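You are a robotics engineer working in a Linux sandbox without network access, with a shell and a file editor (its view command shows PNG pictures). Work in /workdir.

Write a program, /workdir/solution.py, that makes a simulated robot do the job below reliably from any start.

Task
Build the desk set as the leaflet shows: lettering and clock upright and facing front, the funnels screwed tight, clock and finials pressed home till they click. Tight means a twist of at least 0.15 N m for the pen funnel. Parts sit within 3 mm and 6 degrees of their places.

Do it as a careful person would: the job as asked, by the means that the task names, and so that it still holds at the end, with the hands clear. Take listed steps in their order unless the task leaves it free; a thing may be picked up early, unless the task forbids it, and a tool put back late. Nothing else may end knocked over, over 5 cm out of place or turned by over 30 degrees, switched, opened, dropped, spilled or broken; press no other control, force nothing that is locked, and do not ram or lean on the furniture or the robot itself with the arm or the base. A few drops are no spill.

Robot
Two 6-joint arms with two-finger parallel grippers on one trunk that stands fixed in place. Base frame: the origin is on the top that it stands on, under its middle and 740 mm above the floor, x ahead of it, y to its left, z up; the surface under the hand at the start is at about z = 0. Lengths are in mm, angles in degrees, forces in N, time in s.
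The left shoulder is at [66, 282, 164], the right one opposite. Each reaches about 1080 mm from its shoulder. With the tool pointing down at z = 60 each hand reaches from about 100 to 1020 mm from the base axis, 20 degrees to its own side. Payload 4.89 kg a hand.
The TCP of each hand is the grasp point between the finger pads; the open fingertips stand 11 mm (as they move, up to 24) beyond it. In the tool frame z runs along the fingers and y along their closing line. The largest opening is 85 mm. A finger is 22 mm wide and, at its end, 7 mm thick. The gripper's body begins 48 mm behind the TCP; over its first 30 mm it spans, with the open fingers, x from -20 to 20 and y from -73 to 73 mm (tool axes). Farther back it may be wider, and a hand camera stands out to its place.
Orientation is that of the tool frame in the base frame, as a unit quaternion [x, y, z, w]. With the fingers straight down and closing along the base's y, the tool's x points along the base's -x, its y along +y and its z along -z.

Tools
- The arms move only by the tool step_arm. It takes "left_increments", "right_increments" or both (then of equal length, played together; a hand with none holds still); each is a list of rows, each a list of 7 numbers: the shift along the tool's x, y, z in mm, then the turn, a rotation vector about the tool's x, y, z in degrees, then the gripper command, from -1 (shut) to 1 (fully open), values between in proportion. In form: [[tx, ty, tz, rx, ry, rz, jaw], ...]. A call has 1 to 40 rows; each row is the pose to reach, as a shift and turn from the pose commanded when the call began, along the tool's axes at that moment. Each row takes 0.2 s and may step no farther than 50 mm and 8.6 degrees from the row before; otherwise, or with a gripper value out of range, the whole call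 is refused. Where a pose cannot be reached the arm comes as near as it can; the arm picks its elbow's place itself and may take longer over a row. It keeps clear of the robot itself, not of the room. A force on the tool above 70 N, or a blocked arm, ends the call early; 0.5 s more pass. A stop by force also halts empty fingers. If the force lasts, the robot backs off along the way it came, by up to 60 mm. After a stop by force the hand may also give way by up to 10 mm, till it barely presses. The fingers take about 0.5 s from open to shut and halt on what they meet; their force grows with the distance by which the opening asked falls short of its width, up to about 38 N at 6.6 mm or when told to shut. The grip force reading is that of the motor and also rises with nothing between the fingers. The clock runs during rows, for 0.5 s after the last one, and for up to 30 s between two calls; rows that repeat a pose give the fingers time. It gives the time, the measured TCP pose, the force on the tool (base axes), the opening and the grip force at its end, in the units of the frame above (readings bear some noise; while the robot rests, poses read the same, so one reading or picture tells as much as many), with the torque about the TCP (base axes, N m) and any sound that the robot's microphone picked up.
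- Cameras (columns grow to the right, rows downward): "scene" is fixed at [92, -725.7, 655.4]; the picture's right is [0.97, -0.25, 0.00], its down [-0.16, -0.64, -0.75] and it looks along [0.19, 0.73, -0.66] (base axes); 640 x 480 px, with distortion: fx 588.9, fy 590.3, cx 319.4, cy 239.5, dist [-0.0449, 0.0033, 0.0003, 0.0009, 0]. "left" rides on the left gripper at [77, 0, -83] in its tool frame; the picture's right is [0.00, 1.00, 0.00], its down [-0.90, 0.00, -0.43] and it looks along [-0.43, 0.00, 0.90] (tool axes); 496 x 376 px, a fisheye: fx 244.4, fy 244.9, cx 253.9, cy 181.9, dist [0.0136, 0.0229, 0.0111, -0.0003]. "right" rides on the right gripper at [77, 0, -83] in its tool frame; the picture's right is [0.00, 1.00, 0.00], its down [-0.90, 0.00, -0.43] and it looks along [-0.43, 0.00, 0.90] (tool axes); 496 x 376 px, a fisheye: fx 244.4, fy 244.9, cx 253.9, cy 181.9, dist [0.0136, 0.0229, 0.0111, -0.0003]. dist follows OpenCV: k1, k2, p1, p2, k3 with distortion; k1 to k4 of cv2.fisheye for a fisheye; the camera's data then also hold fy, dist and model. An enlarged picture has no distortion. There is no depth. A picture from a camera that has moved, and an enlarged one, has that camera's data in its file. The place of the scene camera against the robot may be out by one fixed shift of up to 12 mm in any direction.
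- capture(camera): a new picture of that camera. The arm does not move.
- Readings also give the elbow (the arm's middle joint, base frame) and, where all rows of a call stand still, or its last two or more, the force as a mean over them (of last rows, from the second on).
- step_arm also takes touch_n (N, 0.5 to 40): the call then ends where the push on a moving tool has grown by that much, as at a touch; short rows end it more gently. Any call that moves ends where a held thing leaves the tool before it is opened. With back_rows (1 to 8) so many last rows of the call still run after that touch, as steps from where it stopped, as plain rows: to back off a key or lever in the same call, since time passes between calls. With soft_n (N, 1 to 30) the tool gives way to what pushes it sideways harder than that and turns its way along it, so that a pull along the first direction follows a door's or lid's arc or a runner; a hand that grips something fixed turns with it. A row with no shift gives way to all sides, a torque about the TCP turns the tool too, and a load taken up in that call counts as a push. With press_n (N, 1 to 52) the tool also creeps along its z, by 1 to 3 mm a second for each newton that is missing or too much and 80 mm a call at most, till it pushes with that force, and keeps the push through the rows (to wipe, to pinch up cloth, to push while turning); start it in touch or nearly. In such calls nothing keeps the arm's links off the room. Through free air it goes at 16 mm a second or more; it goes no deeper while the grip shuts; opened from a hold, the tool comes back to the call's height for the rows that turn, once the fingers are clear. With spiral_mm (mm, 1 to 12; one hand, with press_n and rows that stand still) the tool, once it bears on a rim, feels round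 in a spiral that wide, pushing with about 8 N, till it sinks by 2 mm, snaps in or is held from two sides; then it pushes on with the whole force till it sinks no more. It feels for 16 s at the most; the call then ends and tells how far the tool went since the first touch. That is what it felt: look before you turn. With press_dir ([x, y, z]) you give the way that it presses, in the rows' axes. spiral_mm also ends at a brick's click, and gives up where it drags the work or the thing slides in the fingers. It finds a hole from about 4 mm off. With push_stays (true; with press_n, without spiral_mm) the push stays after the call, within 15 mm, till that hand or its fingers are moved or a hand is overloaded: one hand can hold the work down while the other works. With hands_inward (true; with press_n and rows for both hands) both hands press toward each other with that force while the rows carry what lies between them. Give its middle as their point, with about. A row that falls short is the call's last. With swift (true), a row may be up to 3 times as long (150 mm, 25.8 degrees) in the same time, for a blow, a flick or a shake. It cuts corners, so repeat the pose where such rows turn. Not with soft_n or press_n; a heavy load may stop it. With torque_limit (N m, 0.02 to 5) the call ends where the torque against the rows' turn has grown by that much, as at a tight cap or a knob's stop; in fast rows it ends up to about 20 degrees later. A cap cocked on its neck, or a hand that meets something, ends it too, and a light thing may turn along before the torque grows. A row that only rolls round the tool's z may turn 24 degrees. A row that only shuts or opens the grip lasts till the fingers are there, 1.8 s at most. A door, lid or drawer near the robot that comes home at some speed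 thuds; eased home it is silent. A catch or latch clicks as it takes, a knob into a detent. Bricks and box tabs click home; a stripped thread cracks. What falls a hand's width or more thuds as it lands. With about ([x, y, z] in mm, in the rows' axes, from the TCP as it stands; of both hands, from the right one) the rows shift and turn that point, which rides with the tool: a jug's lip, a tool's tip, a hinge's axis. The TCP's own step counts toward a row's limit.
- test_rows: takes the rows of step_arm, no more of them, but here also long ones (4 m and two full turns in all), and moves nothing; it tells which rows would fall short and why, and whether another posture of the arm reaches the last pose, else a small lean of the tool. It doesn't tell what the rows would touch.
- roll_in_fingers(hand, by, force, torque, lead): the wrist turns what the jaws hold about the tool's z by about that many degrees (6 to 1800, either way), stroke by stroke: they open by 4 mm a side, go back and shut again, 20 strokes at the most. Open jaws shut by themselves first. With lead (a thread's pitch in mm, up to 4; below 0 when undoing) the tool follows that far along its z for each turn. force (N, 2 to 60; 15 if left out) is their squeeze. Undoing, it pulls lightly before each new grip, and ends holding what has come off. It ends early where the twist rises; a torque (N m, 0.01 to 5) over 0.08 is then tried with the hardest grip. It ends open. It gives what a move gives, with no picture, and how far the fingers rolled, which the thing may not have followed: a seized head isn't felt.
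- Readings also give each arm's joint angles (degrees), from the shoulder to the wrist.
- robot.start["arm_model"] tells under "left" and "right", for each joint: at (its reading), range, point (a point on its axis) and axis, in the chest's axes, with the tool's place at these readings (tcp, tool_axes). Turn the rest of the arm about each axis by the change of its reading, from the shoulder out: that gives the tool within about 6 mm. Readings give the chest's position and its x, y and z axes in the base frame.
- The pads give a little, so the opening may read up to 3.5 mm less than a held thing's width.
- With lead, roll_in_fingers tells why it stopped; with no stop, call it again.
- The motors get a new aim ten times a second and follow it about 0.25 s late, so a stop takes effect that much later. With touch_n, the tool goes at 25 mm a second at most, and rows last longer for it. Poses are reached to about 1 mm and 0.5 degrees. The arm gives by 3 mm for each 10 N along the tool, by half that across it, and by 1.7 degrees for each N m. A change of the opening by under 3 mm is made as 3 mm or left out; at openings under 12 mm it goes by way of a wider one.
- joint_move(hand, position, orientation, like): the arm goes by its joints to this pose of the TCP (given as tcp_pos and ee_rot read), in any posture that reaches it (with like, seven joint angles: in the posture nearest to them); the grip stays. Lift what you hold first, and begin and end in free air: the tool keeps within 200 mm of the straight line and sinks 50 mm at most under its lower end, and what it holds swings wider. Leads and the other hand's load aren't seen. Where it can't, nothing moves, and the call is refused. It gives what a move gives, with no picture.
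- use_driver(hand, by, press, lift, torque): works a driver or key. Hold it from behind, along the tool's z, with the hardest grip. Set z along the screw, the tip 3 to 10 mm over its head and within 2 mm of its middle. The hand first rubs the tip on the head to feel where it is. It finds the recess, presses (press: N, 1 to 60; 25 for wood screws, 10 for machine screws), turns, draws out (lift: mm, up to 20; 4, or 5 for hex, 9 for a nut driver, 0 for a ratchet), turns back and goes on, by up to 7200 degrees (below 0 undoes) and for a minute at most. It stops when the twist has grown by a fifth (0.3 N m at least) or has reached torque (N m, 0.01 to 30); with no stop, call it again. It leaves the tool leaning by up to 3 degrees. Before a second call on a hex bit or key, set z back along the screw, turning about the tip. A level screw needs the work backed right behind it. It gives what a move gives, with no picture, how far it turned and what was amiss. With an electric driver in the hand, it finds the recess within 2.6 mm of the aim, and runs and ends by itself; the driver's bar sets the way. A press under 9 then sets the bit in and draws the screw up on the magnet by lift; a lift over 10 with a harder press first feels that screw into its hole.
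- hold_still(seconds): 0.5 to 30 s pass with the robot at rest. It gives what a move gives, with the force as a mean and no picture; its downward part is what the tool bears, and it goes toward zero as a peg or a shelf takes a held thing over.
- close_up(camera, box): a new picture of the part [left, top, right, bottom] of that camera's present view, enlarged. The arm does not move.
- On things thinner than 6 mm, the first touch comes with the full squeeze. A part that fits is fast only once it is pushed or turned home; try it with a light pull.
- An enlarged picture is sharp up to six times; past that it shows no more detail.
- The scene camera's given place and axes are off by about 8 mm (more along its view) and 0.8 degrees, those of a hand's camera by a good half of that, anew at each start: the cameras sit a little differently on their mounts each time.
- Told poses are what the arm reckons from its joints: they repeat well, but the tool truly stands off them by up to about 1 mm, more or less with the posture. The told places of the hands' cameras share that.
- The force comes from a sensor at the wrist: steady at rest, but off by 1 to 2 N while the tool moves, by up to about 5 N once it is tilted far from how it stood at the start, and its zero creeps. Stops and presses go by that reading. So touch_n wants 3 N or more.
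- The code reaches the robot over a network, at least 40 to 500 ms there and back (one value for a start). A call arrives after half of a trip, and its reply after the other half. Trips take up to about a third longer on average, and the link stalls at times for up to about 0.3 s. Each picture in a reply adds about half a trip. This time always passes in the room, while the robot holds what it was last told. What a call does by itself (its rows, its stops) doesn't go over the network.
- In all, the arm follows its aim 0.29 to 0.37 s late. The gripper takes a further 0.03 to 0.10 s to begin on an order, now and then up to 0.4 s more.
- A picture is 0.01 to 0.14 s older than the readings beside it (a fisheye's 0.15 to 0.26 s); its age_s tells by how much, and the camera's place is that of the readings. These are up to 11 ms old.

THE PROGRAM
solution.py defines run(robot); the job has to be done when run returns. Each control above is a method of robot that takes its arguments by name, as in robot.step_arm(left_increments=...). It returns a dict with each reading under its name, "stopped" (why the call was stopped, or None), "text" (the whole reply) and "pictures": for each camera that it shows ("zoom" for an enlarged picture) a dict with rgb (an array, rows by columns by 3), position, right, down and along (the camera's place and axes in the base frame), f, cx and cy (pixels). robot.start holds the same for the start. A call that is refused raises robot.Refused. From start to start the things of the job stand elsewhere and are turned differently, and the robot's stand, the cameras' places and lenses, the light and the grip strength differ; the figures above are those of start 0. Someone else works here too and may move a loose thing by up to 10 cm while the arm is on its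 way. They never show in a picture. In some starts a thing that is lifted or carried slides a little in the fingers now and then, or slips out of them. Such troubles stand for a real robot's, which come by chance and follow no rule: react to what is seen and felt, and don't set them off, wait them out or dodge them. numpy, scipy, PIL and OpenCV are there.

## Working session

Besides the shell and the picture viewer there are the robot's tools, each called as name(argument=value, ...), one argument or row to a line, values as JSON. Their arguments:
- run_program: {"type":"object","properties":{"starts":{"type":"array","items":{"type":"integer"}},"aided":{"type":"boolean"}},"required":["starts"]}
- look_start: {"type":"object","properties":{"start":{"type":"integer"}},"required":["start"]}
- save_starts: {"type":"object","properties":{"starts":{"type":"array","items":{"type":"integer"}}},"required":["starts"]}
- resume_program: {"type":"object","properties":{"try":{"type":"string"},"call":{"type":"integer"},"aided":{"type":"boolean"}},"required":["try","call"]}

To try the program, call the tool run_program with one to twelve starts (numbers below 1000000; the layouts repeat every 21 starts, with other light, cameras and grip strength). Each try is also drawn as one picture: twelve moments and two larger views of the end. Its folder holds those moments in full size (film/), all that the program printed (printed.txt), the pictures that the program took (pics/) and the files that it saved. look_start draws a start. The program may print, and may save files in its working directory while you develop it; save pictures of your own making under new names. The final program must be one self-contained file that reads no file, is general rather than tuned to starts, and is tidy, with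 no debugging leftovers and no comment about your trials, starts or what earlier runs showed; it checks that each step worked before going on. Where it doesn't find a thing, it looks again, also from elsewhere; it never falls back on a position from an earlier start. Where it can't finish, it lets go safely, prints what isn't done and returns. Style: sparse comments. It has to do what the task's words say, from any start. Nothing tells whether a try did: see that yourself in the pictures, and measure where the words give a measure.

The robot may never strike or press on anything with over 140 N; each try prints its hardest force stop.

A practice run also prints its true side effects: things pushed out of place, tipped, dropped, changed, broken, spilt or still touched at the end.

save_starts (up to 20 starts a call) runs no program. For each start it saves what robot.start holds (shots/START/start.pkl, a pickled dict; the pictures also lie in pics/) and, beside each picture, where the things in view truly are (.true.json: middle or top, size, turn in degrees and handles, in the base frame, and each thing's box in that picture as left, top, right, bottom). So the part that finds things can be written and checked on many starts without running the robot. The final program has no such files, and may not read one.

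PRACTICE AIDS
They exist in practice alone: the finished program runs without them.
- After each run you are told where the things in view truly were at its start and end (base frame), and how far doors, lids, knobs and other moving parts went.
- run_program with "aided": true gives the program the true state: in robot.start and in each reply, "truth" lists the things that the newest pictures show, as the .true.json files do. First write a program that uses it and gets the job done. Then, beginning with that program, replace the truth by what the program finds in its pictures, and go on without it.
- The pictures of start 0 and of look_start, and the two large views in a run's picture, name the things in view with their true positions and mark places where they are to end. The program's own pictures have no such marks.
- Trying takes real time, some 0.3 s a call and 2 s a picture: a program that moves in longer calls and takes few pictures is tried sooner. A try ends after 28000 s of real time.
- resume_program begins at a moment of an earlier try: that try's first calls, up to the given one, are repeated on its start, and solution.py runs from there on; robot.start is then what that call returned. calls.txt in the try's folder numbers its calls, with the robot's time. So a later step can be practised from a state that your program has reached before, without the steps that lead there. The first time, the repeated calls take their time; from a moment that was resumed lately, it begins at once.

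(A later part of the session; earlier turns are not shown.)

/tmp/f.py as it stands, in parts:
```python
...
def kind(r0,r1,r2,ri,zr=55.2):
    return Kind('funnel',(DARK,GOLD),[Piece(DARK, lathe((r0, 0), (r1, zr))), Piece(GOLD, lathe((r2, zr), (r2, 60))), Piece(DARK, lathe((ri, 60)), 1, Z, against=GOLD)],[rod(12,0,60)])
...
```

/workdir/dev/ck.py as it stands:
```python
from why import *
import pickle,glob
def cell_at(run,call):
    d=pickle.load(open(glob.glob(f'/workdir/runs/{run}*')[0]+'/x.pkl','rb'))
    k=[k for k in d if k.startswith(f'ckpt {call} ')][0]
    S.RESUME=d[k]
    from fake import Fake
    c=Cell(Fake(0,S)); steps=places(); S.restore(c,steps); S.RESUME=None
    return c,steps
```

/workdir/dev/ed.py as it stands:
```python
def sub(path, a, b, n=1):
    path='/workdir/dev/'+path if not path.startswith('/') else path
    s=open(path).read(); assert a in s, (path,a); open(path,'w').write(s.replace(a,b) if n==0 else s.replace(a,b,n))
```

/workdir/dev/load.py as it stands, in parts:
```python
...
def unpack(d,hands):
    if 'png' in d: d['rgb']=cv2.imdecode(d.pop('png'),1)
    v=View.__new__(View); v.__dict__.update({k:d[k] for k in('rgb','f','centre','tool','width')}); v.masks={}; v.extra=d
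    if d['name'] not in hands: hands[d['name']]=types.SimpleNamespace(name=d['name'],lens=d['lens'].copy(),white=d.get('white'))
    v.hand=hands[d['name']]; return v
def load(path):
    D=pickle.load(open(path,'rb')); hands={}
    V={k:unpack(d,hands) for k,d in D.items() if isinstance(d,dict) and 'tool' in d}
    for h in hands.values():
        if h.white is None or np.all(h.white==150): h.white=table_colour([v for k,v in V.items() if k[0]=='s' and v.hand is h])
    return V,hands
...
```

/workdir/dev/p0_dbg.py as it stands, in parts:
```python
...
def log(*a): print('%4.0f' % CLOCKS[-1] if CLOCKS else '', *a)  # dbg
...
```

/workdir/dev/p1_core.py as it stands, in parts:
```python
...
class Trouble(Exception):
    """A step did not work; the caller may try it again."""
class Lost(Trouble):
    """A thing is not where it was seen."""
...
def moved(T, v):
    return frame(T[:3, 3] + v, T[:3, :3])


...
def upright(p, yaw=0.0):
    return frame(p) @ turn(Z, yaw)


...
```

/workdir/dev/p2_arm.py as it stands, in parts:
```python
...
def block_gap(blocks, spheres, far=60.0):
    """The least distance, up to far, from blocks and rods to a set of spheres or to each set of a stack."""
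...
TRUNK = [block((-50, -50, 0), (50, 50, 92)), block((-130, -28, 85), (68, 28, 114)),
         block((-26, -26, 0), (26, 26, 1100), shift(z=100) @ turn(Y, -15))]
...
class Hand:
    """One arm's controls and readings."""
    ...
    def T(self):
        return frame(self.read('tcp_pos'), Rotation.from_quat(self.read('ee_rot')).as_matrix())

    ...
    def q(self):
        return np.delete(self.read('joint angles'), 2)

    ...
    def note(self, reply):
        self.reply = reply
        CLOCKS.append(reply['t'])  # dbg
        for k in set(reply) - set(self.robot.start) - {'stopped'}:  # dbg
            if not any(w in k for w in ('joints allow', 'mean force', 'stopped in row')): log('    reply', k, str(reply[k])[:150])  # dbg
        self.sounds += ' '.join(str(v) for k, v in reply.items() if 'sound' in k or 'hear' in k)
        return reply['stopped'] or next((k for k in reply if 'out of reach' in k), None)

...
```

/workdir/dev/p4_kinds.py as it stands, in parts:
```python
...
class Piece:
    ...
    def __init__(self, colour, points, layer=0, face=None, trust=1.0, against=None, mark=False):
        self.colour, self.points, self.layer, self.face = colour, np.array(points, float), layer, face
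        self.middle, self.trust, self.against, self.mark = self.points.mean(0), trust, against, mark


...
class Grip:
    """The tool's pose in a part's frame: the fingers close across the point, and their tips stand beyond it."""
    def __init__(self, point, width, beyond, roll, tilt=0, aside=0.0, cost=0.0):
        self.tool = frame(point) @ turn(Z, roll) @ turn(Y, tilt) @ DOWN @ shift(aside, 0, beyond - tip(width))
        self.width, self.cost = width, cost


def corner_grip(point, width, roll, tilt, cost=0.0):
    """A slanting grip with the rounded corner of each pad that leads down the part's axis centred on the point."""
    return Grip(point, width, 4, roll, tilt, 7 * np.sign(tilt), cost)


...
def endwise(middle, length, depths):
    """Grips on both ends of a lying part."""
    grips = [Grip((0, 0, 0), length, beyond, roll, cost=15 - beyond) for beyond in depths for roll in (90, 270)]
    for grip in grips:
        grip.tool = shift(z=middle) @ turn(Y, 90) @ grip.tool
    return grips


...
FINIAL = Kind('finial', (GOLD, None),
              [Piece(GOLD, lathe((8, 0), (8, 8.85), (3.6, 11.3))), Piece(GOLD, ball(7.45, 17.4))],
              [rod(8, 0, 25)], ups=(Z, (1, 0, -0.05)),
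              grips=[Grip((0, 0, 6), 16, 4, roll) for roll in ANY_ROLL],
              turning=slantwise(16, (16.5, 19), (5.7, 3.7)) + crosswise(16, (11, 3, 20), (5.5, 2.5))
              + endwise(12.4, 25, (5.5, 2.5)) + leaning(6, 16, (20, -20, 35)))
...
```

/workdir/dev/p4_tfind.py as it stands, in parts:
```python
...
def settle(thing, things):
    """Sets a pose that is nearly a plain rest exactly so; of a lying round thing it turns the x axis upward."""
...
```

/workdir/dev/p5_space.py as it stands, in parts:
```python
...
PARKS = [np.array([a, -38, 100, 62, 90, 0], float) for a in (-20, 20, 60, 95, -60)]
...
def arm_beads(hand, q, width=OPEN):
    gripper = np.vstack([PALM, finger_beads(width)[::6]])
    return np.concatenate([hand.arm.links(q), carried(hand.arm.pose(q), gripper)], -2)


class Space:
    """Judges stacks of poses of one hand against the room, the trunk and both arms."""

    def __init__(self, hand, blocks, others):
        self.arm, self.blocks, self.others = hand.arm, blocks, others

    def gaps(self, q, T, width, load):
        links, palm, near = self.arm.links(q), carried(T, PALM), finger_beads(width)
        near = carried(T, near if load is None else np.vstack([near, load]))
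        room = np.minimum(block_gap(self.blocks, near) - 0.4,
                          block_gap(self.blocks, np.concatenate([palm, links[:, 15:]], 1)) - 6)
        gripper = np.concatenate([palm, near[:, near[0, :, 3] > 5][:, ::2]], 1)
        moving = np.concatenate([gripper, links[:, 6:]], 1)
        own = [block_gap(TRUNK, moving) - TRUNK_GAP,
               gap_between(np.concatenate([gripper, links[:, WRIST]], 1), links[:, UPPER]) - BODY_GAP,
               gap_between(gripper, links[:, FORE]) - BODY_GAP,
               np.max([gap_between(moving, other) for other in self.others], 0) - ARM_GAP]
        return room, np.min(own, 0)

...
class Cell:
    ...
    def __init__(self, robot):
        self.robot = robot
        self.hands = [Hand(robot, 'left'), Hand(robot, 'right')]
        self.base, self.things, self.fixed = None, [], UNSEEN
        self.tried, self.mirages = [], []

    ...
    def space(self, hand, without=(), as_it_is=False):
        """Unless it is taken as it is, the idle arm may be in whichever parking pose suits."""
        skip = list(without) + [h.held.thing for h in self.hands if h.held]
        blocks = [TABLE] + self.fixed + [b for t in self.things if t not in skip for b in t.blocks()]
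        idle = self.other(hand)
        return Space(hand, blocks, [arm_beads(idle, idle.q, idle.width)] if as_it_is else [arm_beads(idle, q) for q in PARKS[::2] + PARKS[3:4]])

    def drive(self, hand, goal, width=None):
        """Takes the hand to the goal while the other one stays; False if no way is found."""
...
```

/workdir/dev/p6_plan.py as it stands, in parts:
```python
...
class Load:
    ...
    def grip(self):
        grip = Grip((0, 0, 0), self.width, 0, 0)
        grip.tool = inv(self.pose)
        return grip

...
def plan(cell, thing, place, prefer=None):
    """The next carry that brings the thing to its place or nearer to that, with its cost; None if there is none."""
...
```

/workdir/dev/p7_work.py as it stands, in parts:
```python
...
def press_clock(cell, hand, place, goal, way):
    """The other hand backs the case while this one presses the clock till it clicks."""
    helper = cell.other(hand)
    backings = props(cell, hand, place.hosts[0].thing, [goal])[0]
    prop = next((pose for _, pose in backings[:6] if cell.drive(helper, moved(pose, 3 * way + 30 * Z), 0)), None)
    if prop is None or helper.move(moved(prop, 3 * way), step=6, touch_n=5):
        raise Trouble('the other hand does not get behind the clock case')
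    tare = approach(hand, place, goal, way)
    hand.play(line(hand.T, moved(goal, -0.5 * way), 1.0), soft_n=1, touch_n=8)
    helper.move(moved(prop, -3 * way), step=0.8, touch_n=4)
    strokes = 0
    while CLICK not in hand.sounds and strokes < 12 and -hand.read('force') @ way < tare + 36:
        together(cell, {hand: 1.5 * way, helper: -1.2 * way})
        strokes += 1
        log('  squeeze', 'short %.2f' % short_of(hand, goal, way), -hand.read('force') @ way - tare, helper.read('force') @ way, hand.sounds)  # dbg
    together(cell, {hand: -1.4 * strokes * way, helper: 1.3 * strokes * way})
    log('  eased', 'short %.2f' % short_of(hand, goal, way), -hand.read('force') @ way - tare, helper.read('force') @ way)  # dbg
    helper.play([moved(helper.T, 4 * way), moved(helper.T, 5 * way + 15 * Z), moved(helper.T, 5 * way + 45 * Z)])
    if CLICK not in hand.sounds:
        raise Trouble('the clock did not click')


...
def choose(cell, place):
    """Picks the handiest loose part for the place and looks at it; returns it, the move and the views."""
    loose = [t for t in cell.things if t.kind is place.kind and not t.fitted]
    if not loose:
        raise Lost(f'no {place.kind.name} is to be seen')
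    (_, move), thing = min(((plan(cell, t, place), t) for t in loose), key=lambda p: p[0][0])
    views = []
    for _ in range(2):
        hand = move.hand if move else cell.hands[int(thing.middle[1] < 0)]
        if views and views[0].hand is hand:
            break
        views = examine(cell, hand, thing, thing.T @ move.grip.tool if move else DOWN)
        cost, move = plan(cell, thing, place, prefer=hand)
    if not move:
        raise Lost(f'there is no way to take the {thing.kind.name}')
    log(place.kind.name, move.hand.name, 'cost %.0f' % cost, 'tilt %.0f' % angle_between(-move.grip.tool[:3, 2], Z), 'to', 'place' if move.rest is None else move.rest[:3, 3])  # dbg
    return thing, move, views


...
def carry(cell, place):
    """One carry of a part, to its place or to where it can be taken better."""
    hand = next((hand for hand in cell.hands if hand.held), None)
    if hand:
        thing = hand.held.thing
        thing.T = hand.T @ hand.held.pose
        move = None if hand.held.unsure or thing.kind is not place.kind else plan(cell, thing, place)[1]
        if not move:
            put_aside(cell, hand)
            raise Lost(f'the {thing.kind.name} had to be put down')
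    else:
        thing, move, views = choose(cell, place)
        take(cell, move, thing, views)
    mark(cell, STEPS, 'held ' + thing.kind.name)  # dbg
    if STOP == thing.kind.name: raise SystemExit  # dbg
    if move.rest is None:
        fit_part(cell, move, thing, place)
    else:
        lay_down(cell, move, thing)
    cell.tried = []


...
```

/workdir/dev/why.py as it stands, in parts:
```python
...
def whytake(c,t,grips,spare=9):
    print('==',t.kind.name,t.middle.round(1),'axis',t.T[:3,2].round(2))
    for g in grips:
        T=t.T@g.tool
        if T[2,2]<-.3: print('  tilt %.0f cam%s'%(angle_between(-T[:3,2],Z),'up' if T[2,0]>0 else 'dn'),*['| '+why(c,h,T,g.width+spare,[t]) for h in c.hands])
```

View /tmp/o.png

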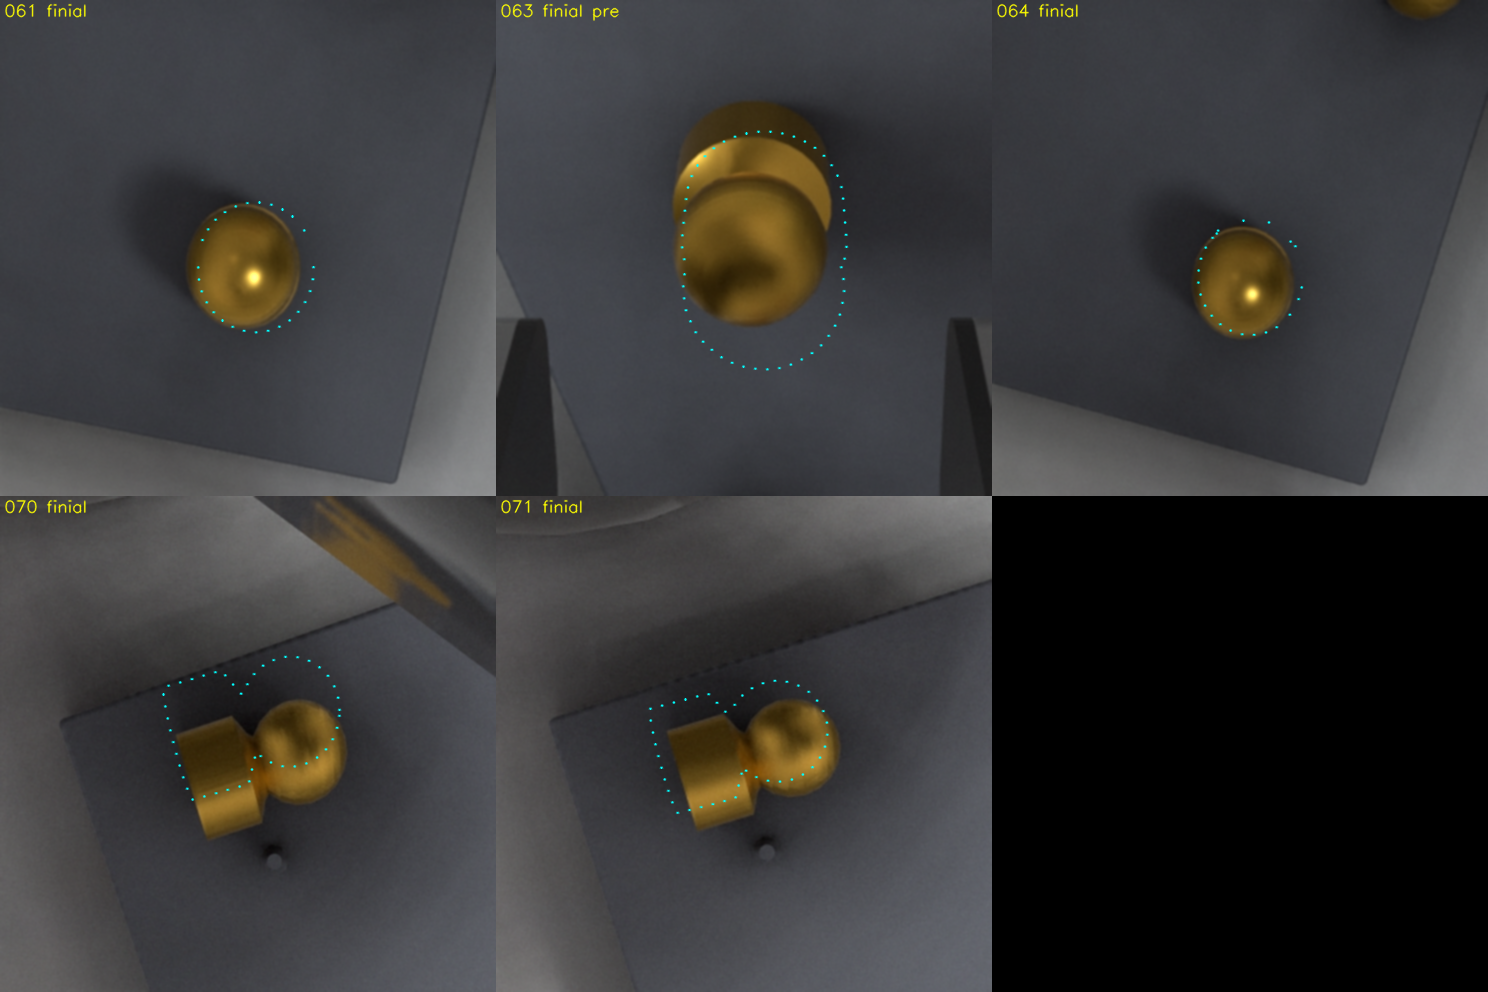

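```bash
cd /workdir && grep -n -A12 "ckpt .* finial" runs/028_start5/printed.txt | sed -n 1,22p | cut -c1-170; cat > /tmp/a.py <<'E'
from ck import *
import collections
c,steps=cell_at('028_start5',353)
t=[t for t in c.things if t.kind is FINIAL and not t.fitted][0]
t.T=upright((171.6,-383.2,12),106.2+180)@FINIAL.rests[1]
print(t.middle,t.T[:3,2])
t.T=upright((171.6,-383.2,12),106.2)@FINIAL.rests[1]
print(t.middle,t.T[:3,2])
E
./py /tmp/a.py; grep -B3 -A3 "slipped" runs/028_start2/printed.txt | cut -c1-400;  grep -B6 -A3 "has moved\|on its way" runs/028_start8/printed.txt | cut -c1-400
```

```text
142: 482 ckpt 224 finial
143- 504   examined finial left [0.94] [ 0.44 -0.96  0.66]
144- 504   at [ 169.7  -329.34   24.46] axis [ 0. -0.  1.] yaw -0.2 share 0.95 True
145- 504 finial left cost 17 tilt 0 to place
146- 512   pre-grasp [ 0.33  0.45 -0.51  0.1   0.09 -2.53] share 0.97
147- 516     reply left hand out of reach, approached as far as the arm can row 4 (row 4: the arm would meet the robot's body; short by 5.0 mm and 0.0 degrees)
148- 516   feel left hand out of reach, approached as far as the arm can left 15.46 off [  0.31  -0.03 -15.46  -0.05   0.05  -0.15] F [-0.4 -0.8  1.4] snap
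149-Trying again: a finger met something at the finial.
150: 517 ckpt 238 finial
151- 530   examined finial left [0.97] [-0.34 -0.04  0.34]
152- 530   at [ 169.75 -328.95   24.4 ] axis [-0. -0.  1.] yaw -1.5 share 0.97 True
153- 530 finial left cost 16 tilt 0 to place
154- 533   pre-grasp [ 0.11 -0.2  -0.2  -0.05 -0.06  0.17] share 0.99
155- 538   feel None left -0.59 off [-0.02  0.06  0.59  0.35 -0.08 -0.16] F [-0.1 -0.2  1.5] snap
156- 539   width 15.2 43.8 F [-0.1 -0.4  2. ]
157: 542 ckpt 249 held finial
158- 545   base [-0.22 -0.15 -0.21  0.01 -0.    0.28] share 0.97
159- 545   host [ 0.   -0.04  0.03 -0.26  0.41 -0.35] share 0.85
160- 547   load [ 0.13 -0.19 -0.73  1.37 -2.2   0.01] share 0.79 15.2
161- 547   base [ 0.21  0.03 -0.36  0.01 -0.    0.1 ] share 0.77
162- 547   host [-0.18 -0.02 -0.03 -0.26 -0.   -0.6 ] share 0.87
163- 550   above [-0.09 -0.04  0.39 -0.2   0.22  0.07]
[ 171.6  -383.2    19.81] [-0.28  0.96 -0.05]
[ 171.6  -383.2    19.81] [ 0.28 -0.96 -0.05]
 146   feel None left -0.80 off [-0.45 -0.07  0.8  -0.05 -0.29 -0.16] F [-2.2  1.9  0.6] 
 148   width 56.2 31.0 F [-2.   1.8  3.6]
 150 ckpt 72 held clock case
Trying again: the clock case slipped.
 180 found [('base', 195, -115, 19), ('rack', 241, 101, 18), ('sign', 241, 101, 41), ('pillar', 173, 142, 51), ('pillar', 163, 87, 51), ('pen', 320, 113, 81), ('pen', 311, 59, 81), ('board', 332, -269, 6), ("neighbour's work", 312, -520, 18), ("neighbour's work", 324, 648, 18), ('leaflet', 528, -109, 42), ('clock case', 422, -115, 10), ('rosette', 475, -329, 4), ('rosette', 186, -295, 5), ('finial
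 180 ckpt 99 clock case
 207   examined clock case right [0.97] [-0.   -0.19  0.18]
 101 found [('base', 192, -58, 20), ('rack', 327, 193, 18), ('sign', 327, 193, 41), ('pillar', 247, 193, 51), ('pillar', 266, 141, 51), ('pen', 388, 243, 81), ('pen', 408, 192, 81), ('board', 360, -305, 6), ("neighbour's work", 316, -520, 18), ("neighbour's work", 324, 652, 18), ('leaflet', 522, -247, 42), ('clock case', 339, -103, 11), ('rosette', 167, -309, 4), ('rosette', 381, -363, 13), ('fini
 101 ckpt 61 clock case
 128   examined clock case right [1.0] [ 0.26 -0.03  0.15]
 128   marks [ 3.    0.   -2.04  0.  ]
 128   at [ 339.68 -103.45   10.69] axis [-0.33  0.94  0.  ] yaw 19.3 share 0.95 True
 128 clock case right cost 56 tilt 45 to [ 338. -108.    0.]
Trying again: the clock case has moved.
 157 found [('base', 192, -58, 20), ('rack', 328, 193, 18), ('sign', 328, 193, 41), ('pillar', 247, 193, 51), ('pillar', 266, 141, 51), ('pen', 388, 243, 81), ('pen', 409, 193, 81), ('board', 360, -304, 6), ("neighbour's work", 316, -516, 18), ("neighbour's work", 324, 652, 18), ('leaflet', 522, -246, 42), ('clock case', 314, -164, 11), ('rosette', 166, -309, 4), ('finial', 287, -293, 23), ('roset
 157 ckpt 94 clock case
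 183   examined clock case left [1.0] [ 1.7  -0.63 -0.32]
--
 291   base [-0.64 -1.13 -0.21 -0.01 -0.    0.02] share 0.94
 291   host [ 0.02  0.42 -0.24 -0.46  0.16  0.52] share 0.70
 294   load [ 0.79  0.34  0.55  0.23 -1.05  0.04] share 0.84 44.8
 294   base [ 0.07 -0.19  0.17 -0.01 -0.   -0.01] share 0.69
 294   host [-0.06  0.62 -0.34 -0.03  0.01  0.22] share 0.84
 305     reply right hand out of reach, approached as far as the arm can row 6 (row 6: the arm would meet the other arm; short by 26.0 mm and 4.0 degrees)
Trying again: the right hand was stopped on its way: right hand out of reach, approached as far as the arm can.
 307 ckpt 157 clock
 307 ckpt 157 held clock
 313     reply right hand out of reach, approached as far as the arm can row 1 (row 1: the arm would meet the other arm; short by 16.0 mm and 6.0 degrees)
```

```bash
cd /workdir && python3 - <<'E'
import sys; sys.path.insert(0,'dev')
from ed import sub
sub('load.py',"    if d['name'] not in hands: hands[d['name']]=types.SimpleNamespace(name=d['name'],lens=d['lens'].copy(),white=d.get('white'))\n","    if d['name'] not in hands: hands[d['name']]=types.SimpleNamespace(name=d['name'],white=d.get('white'))\n    hands[d['name']].lens=d['lens'].copy()\n")
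E
grep -A22 "on its way" runs/028_start8/printed.txt | cut -c1-200; cat > /tmp/a.py <<'E'
from ck import *
c,steps=cell_at('028_start5',353)
t=[t for t in c.things if t.kind is FINIAL and not t.fitted][0]
t.T=upright((171.6,-383.2,12),106.2)@FINIAL.rests[1]
if t.T[1,2]<0: t.T=upright((171.6,-383.2,12),106.2+180)@FINIAL.rests[1]
settle(t,c.things)
import io,contextlib,collections
f=io.StringIO()
with contextlib.redirect_stdout(f): whytake(c,t,FINIAL.turning)
import re
L=f.getvalue().split('\n'); print(L[0])
seen=collections.OrderedDict()
for l in L[1:]:
    seen.setdefault(re.sub(r'-?\d+\.\d','',l),[]).append(l)
for k,v in seen.items(): print(len(v),v[0])
print([h.arm.foot for h in c.hands])
E
./py /tmp/a.py | head -70
```

```text
Trying again: the right hand was stopped on its way: right hand out of reach, approached as far as the arm can.
 307 ckpt 157 clock
 307 ckpt 157 held clock
 313     reply right hand out of reach, approached as far as the arm can row 1 (row 1: the arm would meet the other arm; short by 16.0 mm and 6.0 degrees)
 314     reply right hand out of reach, approached as far as the arm can row 1 (row 1: the arm would meet the other arm; short by 16.0 mm and 6.0 degrees)
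 324   base [-0.02  0.08  0.08 -0.01 -0.   -0.13] share 0.77
 324   host [-0.18  0.2  -0.37 -0.31  0.26  1.21] share 0.74
 326   load [ 0.22  0.04 -0.12 -0.03  0.33  0.06] share 0.87 44.8
 326   base [-0.07 -0.07 -0.35 -0.02 -0.02 -0.05] share 0.72
 326   host [-0.09  0.52 -0.35 -0.04  0.    1.01] share 0.83
 338   above [ 0.45  0.28 -0.38 -0.05  0.08  0.18]
 340   above [-0.91 -0.11 -0.25 -0.05  0.08  0.18]
 346   squeeze short 1.26 3.939357347917661 4.7862803664620515 
 348   squeeze short 1.08 6.597856857374335 7.310112894328576 
 349   squeeze short 0.98 10.258892988254352 11.163678710329956 
 351   squeeze short 0.48 14.83370209506732 15.60382083555277 
 353   squeeze short 0.70 18.2952263337297 18.35308903726092 
 355     reply heard snap
 355     reply heard snap
 355   squeeze short -0.09 19.364612912541602 21.688933548190494 snap
 358   eased short 0.28 0.8189941901593223 1.6469756341759896
 364   verify clock [0.38 0.27 0.91 0.17 0.02 0.01] share 0.95 cover 0.36
 364 ckpt 183 pillar
== finial [ 171.6 -383.2   19.8] axis [-0.28  0.96 -0.05]
5   tilt 58 camdn | link/clock-57.6 link/clock -52.0 | palm/table-11.7 /upper-8.9
4   tilt 48 camdn | link/clock -25.9 link/clock-20.1 | range q3=163
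2   tilt 38 camdn | /otherarm-15.3 fing/board-1.6 | range q3=167
4   tilt 58 camup | range q6=179 | /fore-17.0 /upper-8.9
4   tilt 48 camup | range q6=179 | range q3=163
3   tilt 58 camdn | link/clock -56.2 link/clock-51.3 | palm/table-12.3 /upper-2.4
3   tilt 49 camdn | link/clock -28.5 link/clock-23.2 | /upper-6.9 fing/board-2.1
3   tilt 39 camdn | /otherarm-5.2 fing/board-2.0 | range q3=163
3   tilt 58 camup | range q6=-174 | /fore-13.2 /upper-2.4
3   tilt 49 camup | range q6=-176 | /upper-6.9 fing/board-2.1
2   tilt 58 camdn | link/clock-40.2 link/sign-34.1 | range q3=161
1   tilt 49 camdn | link/clock -21.3 /otherarm-18.7 | range q3=167
2   tilt 39 camdn | /otherarm-24.4 fing/board-1.1 | range q3=171
2   tilt 58 camup | range q6=172 | range q3=161
1   tilt 49 camup | range q6=174 | range q3=167
1   tilt 58 camdn | link/clock -56.5 link/clock-51.1 | palm/table-10.3 fing/board-1.9
1   tilt 58 camup | range q6=-174 | /fore-13.2 fing/board-1.9
3   tilt 49 camdn | link/clock -19.6 /otherarm-18.0 | range q3=166
1   tilt 39 camdn | /otherarm-24.8 | range q3=171
3   tilt 49 camup | range q6=174 | range q3=166
2   tilt 38 camdn | /otherarm-13.9 | range q3=167
2   tilt 58 camdn | link/clock-39.5 link/sign-34.0 | /upper-13.8 palm/table-12.4
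2   tilt 58 camup | range q6=172 | /fore-19.4 /upper-13.8
1   tilt 49 camdn | link/clock -26.5 link/clock-21.6 | /upper-3.0
1   tilt 39 camdn | /otherarm-4.1 | range q3=162
1   tilt 49 camup | range q6=-176 | /upper-3.0 /fore-0.7
1   tilt 39 camdn | /otherarm-23.0 | range q3=170
3   tilt 3 camdn | /otherarm-31.3 fing/board-2.6 | range q1=nan q2=nan q3=nan q4=nan q5=nan q6=nan
4   tilt 23 camdn | /otherarm-25.5 fing/board-2.3 | range q3=169
6   tilt 17 camup | /otherarm-29.7 link/trunk-9.6 | range q1=nan q2=nan q3=nan q4=nan q5=nan q6=nan
2   tilt 37 camup | range q3=0 | range q3=161
6   tilt 3 camup | range q6=179 | range q1=nan q2=nan q3=nan q4=nan q5=nan q6=nan
4   tilt 23 camup | range q6=179 | range q3=169
6   tilt 17 camdn | range q6=179 | range q1=nan q2=nan q3=nan q4=nan q5=nan q6=nan
2   tilt 37 camdn | range q3=0 q6=179 | range q3=161 q6=175
3   tilt 10 camdn | /otherarm-14.4 fing/board-3.9 | range q3=164
3   tilt 25 camdn | /otherarm-11.0 fing/board-3.5 | range q3=166
3   tilt 20 camup | /otherarm-14.0 fing/board-4.2 | range q3=161
6   tilt 38 camup | range q3=0 | /upper-88.5 palm/neighb-26.1
3   tilt 10 camup | range q6=175 | range q3=164
3   tilt 25 camup | range q6=179 | range q3=166
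3   tilt 20 camdn | range q6=173 | range q3=161
4   tilt 38 camdn | range q3=0 | palm/neighb-55.1 /upper-49.9
6   tilt 10 camdn | /otherarm-46.4 link/trunk-11.5 | range q1=nan q2=nan q3=nan q4=nan q5=nan q6=nan
6   tilt 25 camdn | /otherarm-38.2 fing/board-3.1 | range q1=nan q2=nan q3=nan q4=nan q5=nan q6=nan
6   tilt 20 camup | /otherarm-43.4 link/trunk-31.7 | range q1=nan q2=nan q3=nan q4=nan q5=nan q6=nan
3   tilt 38 camup | range q3=0 | range q3=163
6   tilt 10 camup | range q6=-178 | range q1=nan q2=nan q3=nan q4=nan q5=nan q6=nan
2   tilt 25 camup | range q6=178 | range q1=nan q2=nan q3=nan q4=nan q5=nan q6=nan
6   tilt 20 camdn | range q6=-175 | range q1=nan q2=nan q3=nan q4=nan q5=nan q6=nan
3   tilt 38 camdn | range q3=0 q6=-173 | range q3=163
5   tilt 3 camdn | /otherarm-30.7 | range q1=nan q2=nan q3=nan q4=nan q5=nan q6=nan
2   tilt 23 camdn | /otherarm-24.7 | range q3=168
3   tilt 37 camup | range q3=0 | /upper-99.7 palm/neighb-31.3
2   tilt 23 camup | range q6=179 | range q3=168
3   tilt 37 camdn | range q3=0 q6=179 | range q6=175
3   tilt 10 camdn | /otherarm-14.2 fing/board-2.4 | range q3=163
2   tilt 25 camdn | /otherarm-9.9 fing/board-2.6 | range q3=165
1   tilt 20 camup | /otherarm-13.0 fing/board-2.4 | /upper-98.3 link/trunk-40.7
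3   tilt 10 camup | range q6=175 | range q3=163
2   tilt 25 camup | range q6=179 | range q3=165
1   tilt 20 camdn | range q6=173 | /upper-68.0 link/trunk-40.7
3   tilt 38 camup | range q3=0 | range q3=162
4   tilt 25 camup | range q6=179 | range q1=nan q2=nan q3=nan q4=nan q5=nan q6=nan
3   tilt 38 camdn | range q3=0 q6=-173 | range q3=162
1   tilt 20 camup | /otherarm-11.3 | /upper-99.0 link/trunk-30.8
1   tilt 20 camdn | range q6=173 | /upper-63.9 palm/neighb-39.7
1   tilt 37 camup | range q3=0 | range q3=162
1   tilt 37 camdn | range q3=0 q6=179 | range q3=162 q6=175
```

```bash
cd /workdir && python3 - <<'E'
import pickle
s=pickle.load(open('shots/0/start.pkl','rb'))
print(s['arm_model']['right']['range'], s['arm_model']['left']['range'])
E
grep ckpt runs/028_start8/printed.txt | sed -n 5,10p; sed -n 145,160p runs/028_start8/calls.txt | cut -c1-250; grep -h "out of reach" runs/02[6-8]*/printed.txt | cut -c1-200
```

```text
[[-170.0, 170.0], [-95.0, 112.0], [0.0, 0.0], [2.0, 164.0], [-66.0, 273.0], [-170.0, 170.0], [-175.0, 175.0]] [[-170.0, 170.0], [-95.0, 112.0], [0.0, 0.0], [2.0, 164.0], [-66.0, 273.0], [-170.0, 170.0], [-175.0, 175.0]]
 230 ckpt 123 held clock case
 245 ckpt 133 clock
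 278 ckpt 145 held clock
 307 ckpt 157 clock
 307 ckpt 157 held clock
 364 ckpt 183 pillar
145 278.3 s step_arm
146 282.9 s step_arm
147 286.5 s step_arm
148 290.1 s step_arm
149 291.4 s step_arm
150 291.6 s close_up
151 293.6 s step_arm
152 293.8 s close_up
153 299.0 s step_arm
154 302.7 s step_arm
155 304.7 s step_arm
156 305.6 s step_arm
157 307.0 s step_arm
158 313.3 s step_arm
159 314.4 s step_arm
160 318.3 s step_arm
 516     reply left hand out of reach, approached as far as the arm can row 4 (row 4: the arm would meet the robot's body; short by 5.0 mm and 0.0 degrees)
 516   feel left hand out of reach, approached as far as the arm can left 15.46 off [  0.31  -0.03 -15.46  -0.05   0.05  -0.15] F [-0.4 -0.8  1.4] snap
 305     reply right hand out of reach, approached as far as the arm can row 6 (row 6: the arm would meet the other arm; short by 26.0 mm and 4.0 degrees)
Trying again: the right hand was stopped on its way: right hand out of reach, approached as far as the arm can.
 313     reply right hand out of reach, approached as far as the arm can row 1 (row 1: the arm would meet the other arm; short by 16.0 mm and 6.0 degrees)
 314     reply right hand out of reach, approached as far as the arm can row 1 (row 1: the arm would meet the other arm; short by 16.0 mm and 6.0 degrees)
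```

```bash
cd /workdir && python3 - <<'E'
import sys; sys.path.insert(0,'dev')
from ed import sub
sub('p4_kinds.py',"""    grips = [Grip((0, 0, 0), length, beyond, roll, cost=15 - beyond) for beyond in depths for roll in (90, 270)]
""","""    grips = [corner_grip((0, 0, 4 - depth), length, roll, tilt, 15 - depth + abs(tilt) / 5)
             for depth in depths for roll in (90, 270) for tilt in (0, 20, -20, 35, -35, 50, -50)]
""")
sub('p5_space.py',"""    def __init__(self, hand, blocks, others):
        self.arm, self.blocks, self.others = hand.arm, blocks, others
""","""    def __init__(self, hand, blocks, others, daring):
        self.arm, self.blocks, self.others, self.daring = hand.arm, blocks, others, daring
""")
sub('p5_space.py',"return room, np.min(own, 0)","return room, np.min(own, 0) + self.daring")
sub('p5_space.py',"self.tried, self.mirages = [], []","self.tried, self.mirages, self.daring = [], [], 0")
sub('p5_space.py',"""        return Space(hand, blocks, [arm_beads(idle, idle.q, idle.width)] if as_it_is else [arm_beads(idle, q) for q in PARKS[::2] + PARKS[3:4]])
""","""        others = [arm_beads(idle, idle.q, idle.width)] if as_it_is else [arm_beads(idle, q) for q in PARKS[::2] + PARKS[3:4]]
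        return Space(hand, blocks, others, self.daring)
""")
sub('p7_work.py',"""    if not move:
        raise Lost(f'there is no way to take the {thing.kind.name}')
""","""    while not move and cell.daring < 18:
        cell.daring += 6
        cost, move = plan(cell, thing, place)
    if not move:
        cell.daring = 0
        raise Lost(f'there is no way to take the {thing.kind.name}')
""")
sub('p7_work.py',"    cell.tried = []\n","    cell.tried, cell.daring = [], 0\n")
sub('p7_work.py',"""    prop = next((pose for _, pose in backings[:6] if cell.drive(helper, moved(pose, 3 * way + 30 * Z), 0)), None)
    if prop is None or helper.move(moved(prop, 3 * way), step=6, touch_n=5):
        raise Trouble('the other hand does not get behind the clock case')
""","""    prop = next((pose for _, pose in backings[:12] if reaches(pose)), None)
    if prop is None:
        raise Trouble('the other hand does not get behind the clock case')
""")
sub('p7_work.py',"""    helper = cell.other(hand)
    backings = props""","""    helper = cell.other(hand)

    def reaches(pose):
        try:
            return cell.drive(helper, moved(pose, 3 * way + 30 * Z), 0) and not helper.move(moved(pose, 3 * way), step=6, touch_n=5)
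        except Trouble:
            return False

    backings = props""")
sub('p2_arm.py',"        self.sounds += ' '.join","        if any('out of reach' in k for k in reply): balk(self, reply)  # dbg\n        self.sounds += ' '.join")
open('dev/p0_dbg.py','a').write('''def balk(hand, reply):  # dbg
    other = Hand(hand.robot, 'left' if hand.name == 'right' else 'right'); other.reply = reply  # dbg
    a, b = arm_beads(hand, hand.q, hand.width), arm_beads(other, other.q, other.width)  # dbg
    d = np.linalg.norm(a[:, None, :3] - b[:, :3], axis=2) - a[:, 3:] - b[:, 3]  # dbg
    log('    balk', hand.name, hand.q.round(1).tolist(), other.q.round(1).tolist(), hand.width, other.width, 'gap %.1f' % d.min(), np.unravel_index(d.argmin(), d.shape), 'trunk %.1f' % block_gap(TRUNK, a[6:]))  # dbg
''')
E
dev/build.sh; cat > /tmp/a.py <<'E'
from ck import *
c,steps=cell_at('028_start5',353)
t=[t for t in c.things if t.kind is FINIAL and not t.fitted][0]
t.T=upright((171.6,-383.2,12),106.2)@FINIAL.rests[1]
settle(t,c.things)
for d in (0,6,12):
    c.daring=d; t0=time.time(); cost,m=plan(c,t,steps[6]); print(d,cost,m and (m.hand.name,m.grip.width,(t.T@m.grip.tool)[:3,2],m.rest[:3,3]),time.time()-t0)
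E
./py /tmp/a.py
```

```text
0 116.101771951508 ('left', 25, array([-0.34, -0.05, -0.94]), array([ 448.2 , -326.74,    8.43])) 1.9311044216156006
6 116.101771951508 ('left', 25, array([-0.34, -0.05, -0.94]), array([ 448.2 , -326.74,    8.43])) 1.8996424674987793
12 116.101771951508 ('left', 25, array([-0.34, -0.05, -0.94]), array([ 448.2 , -326.74,    8.43])) 1.9224870204925537
```

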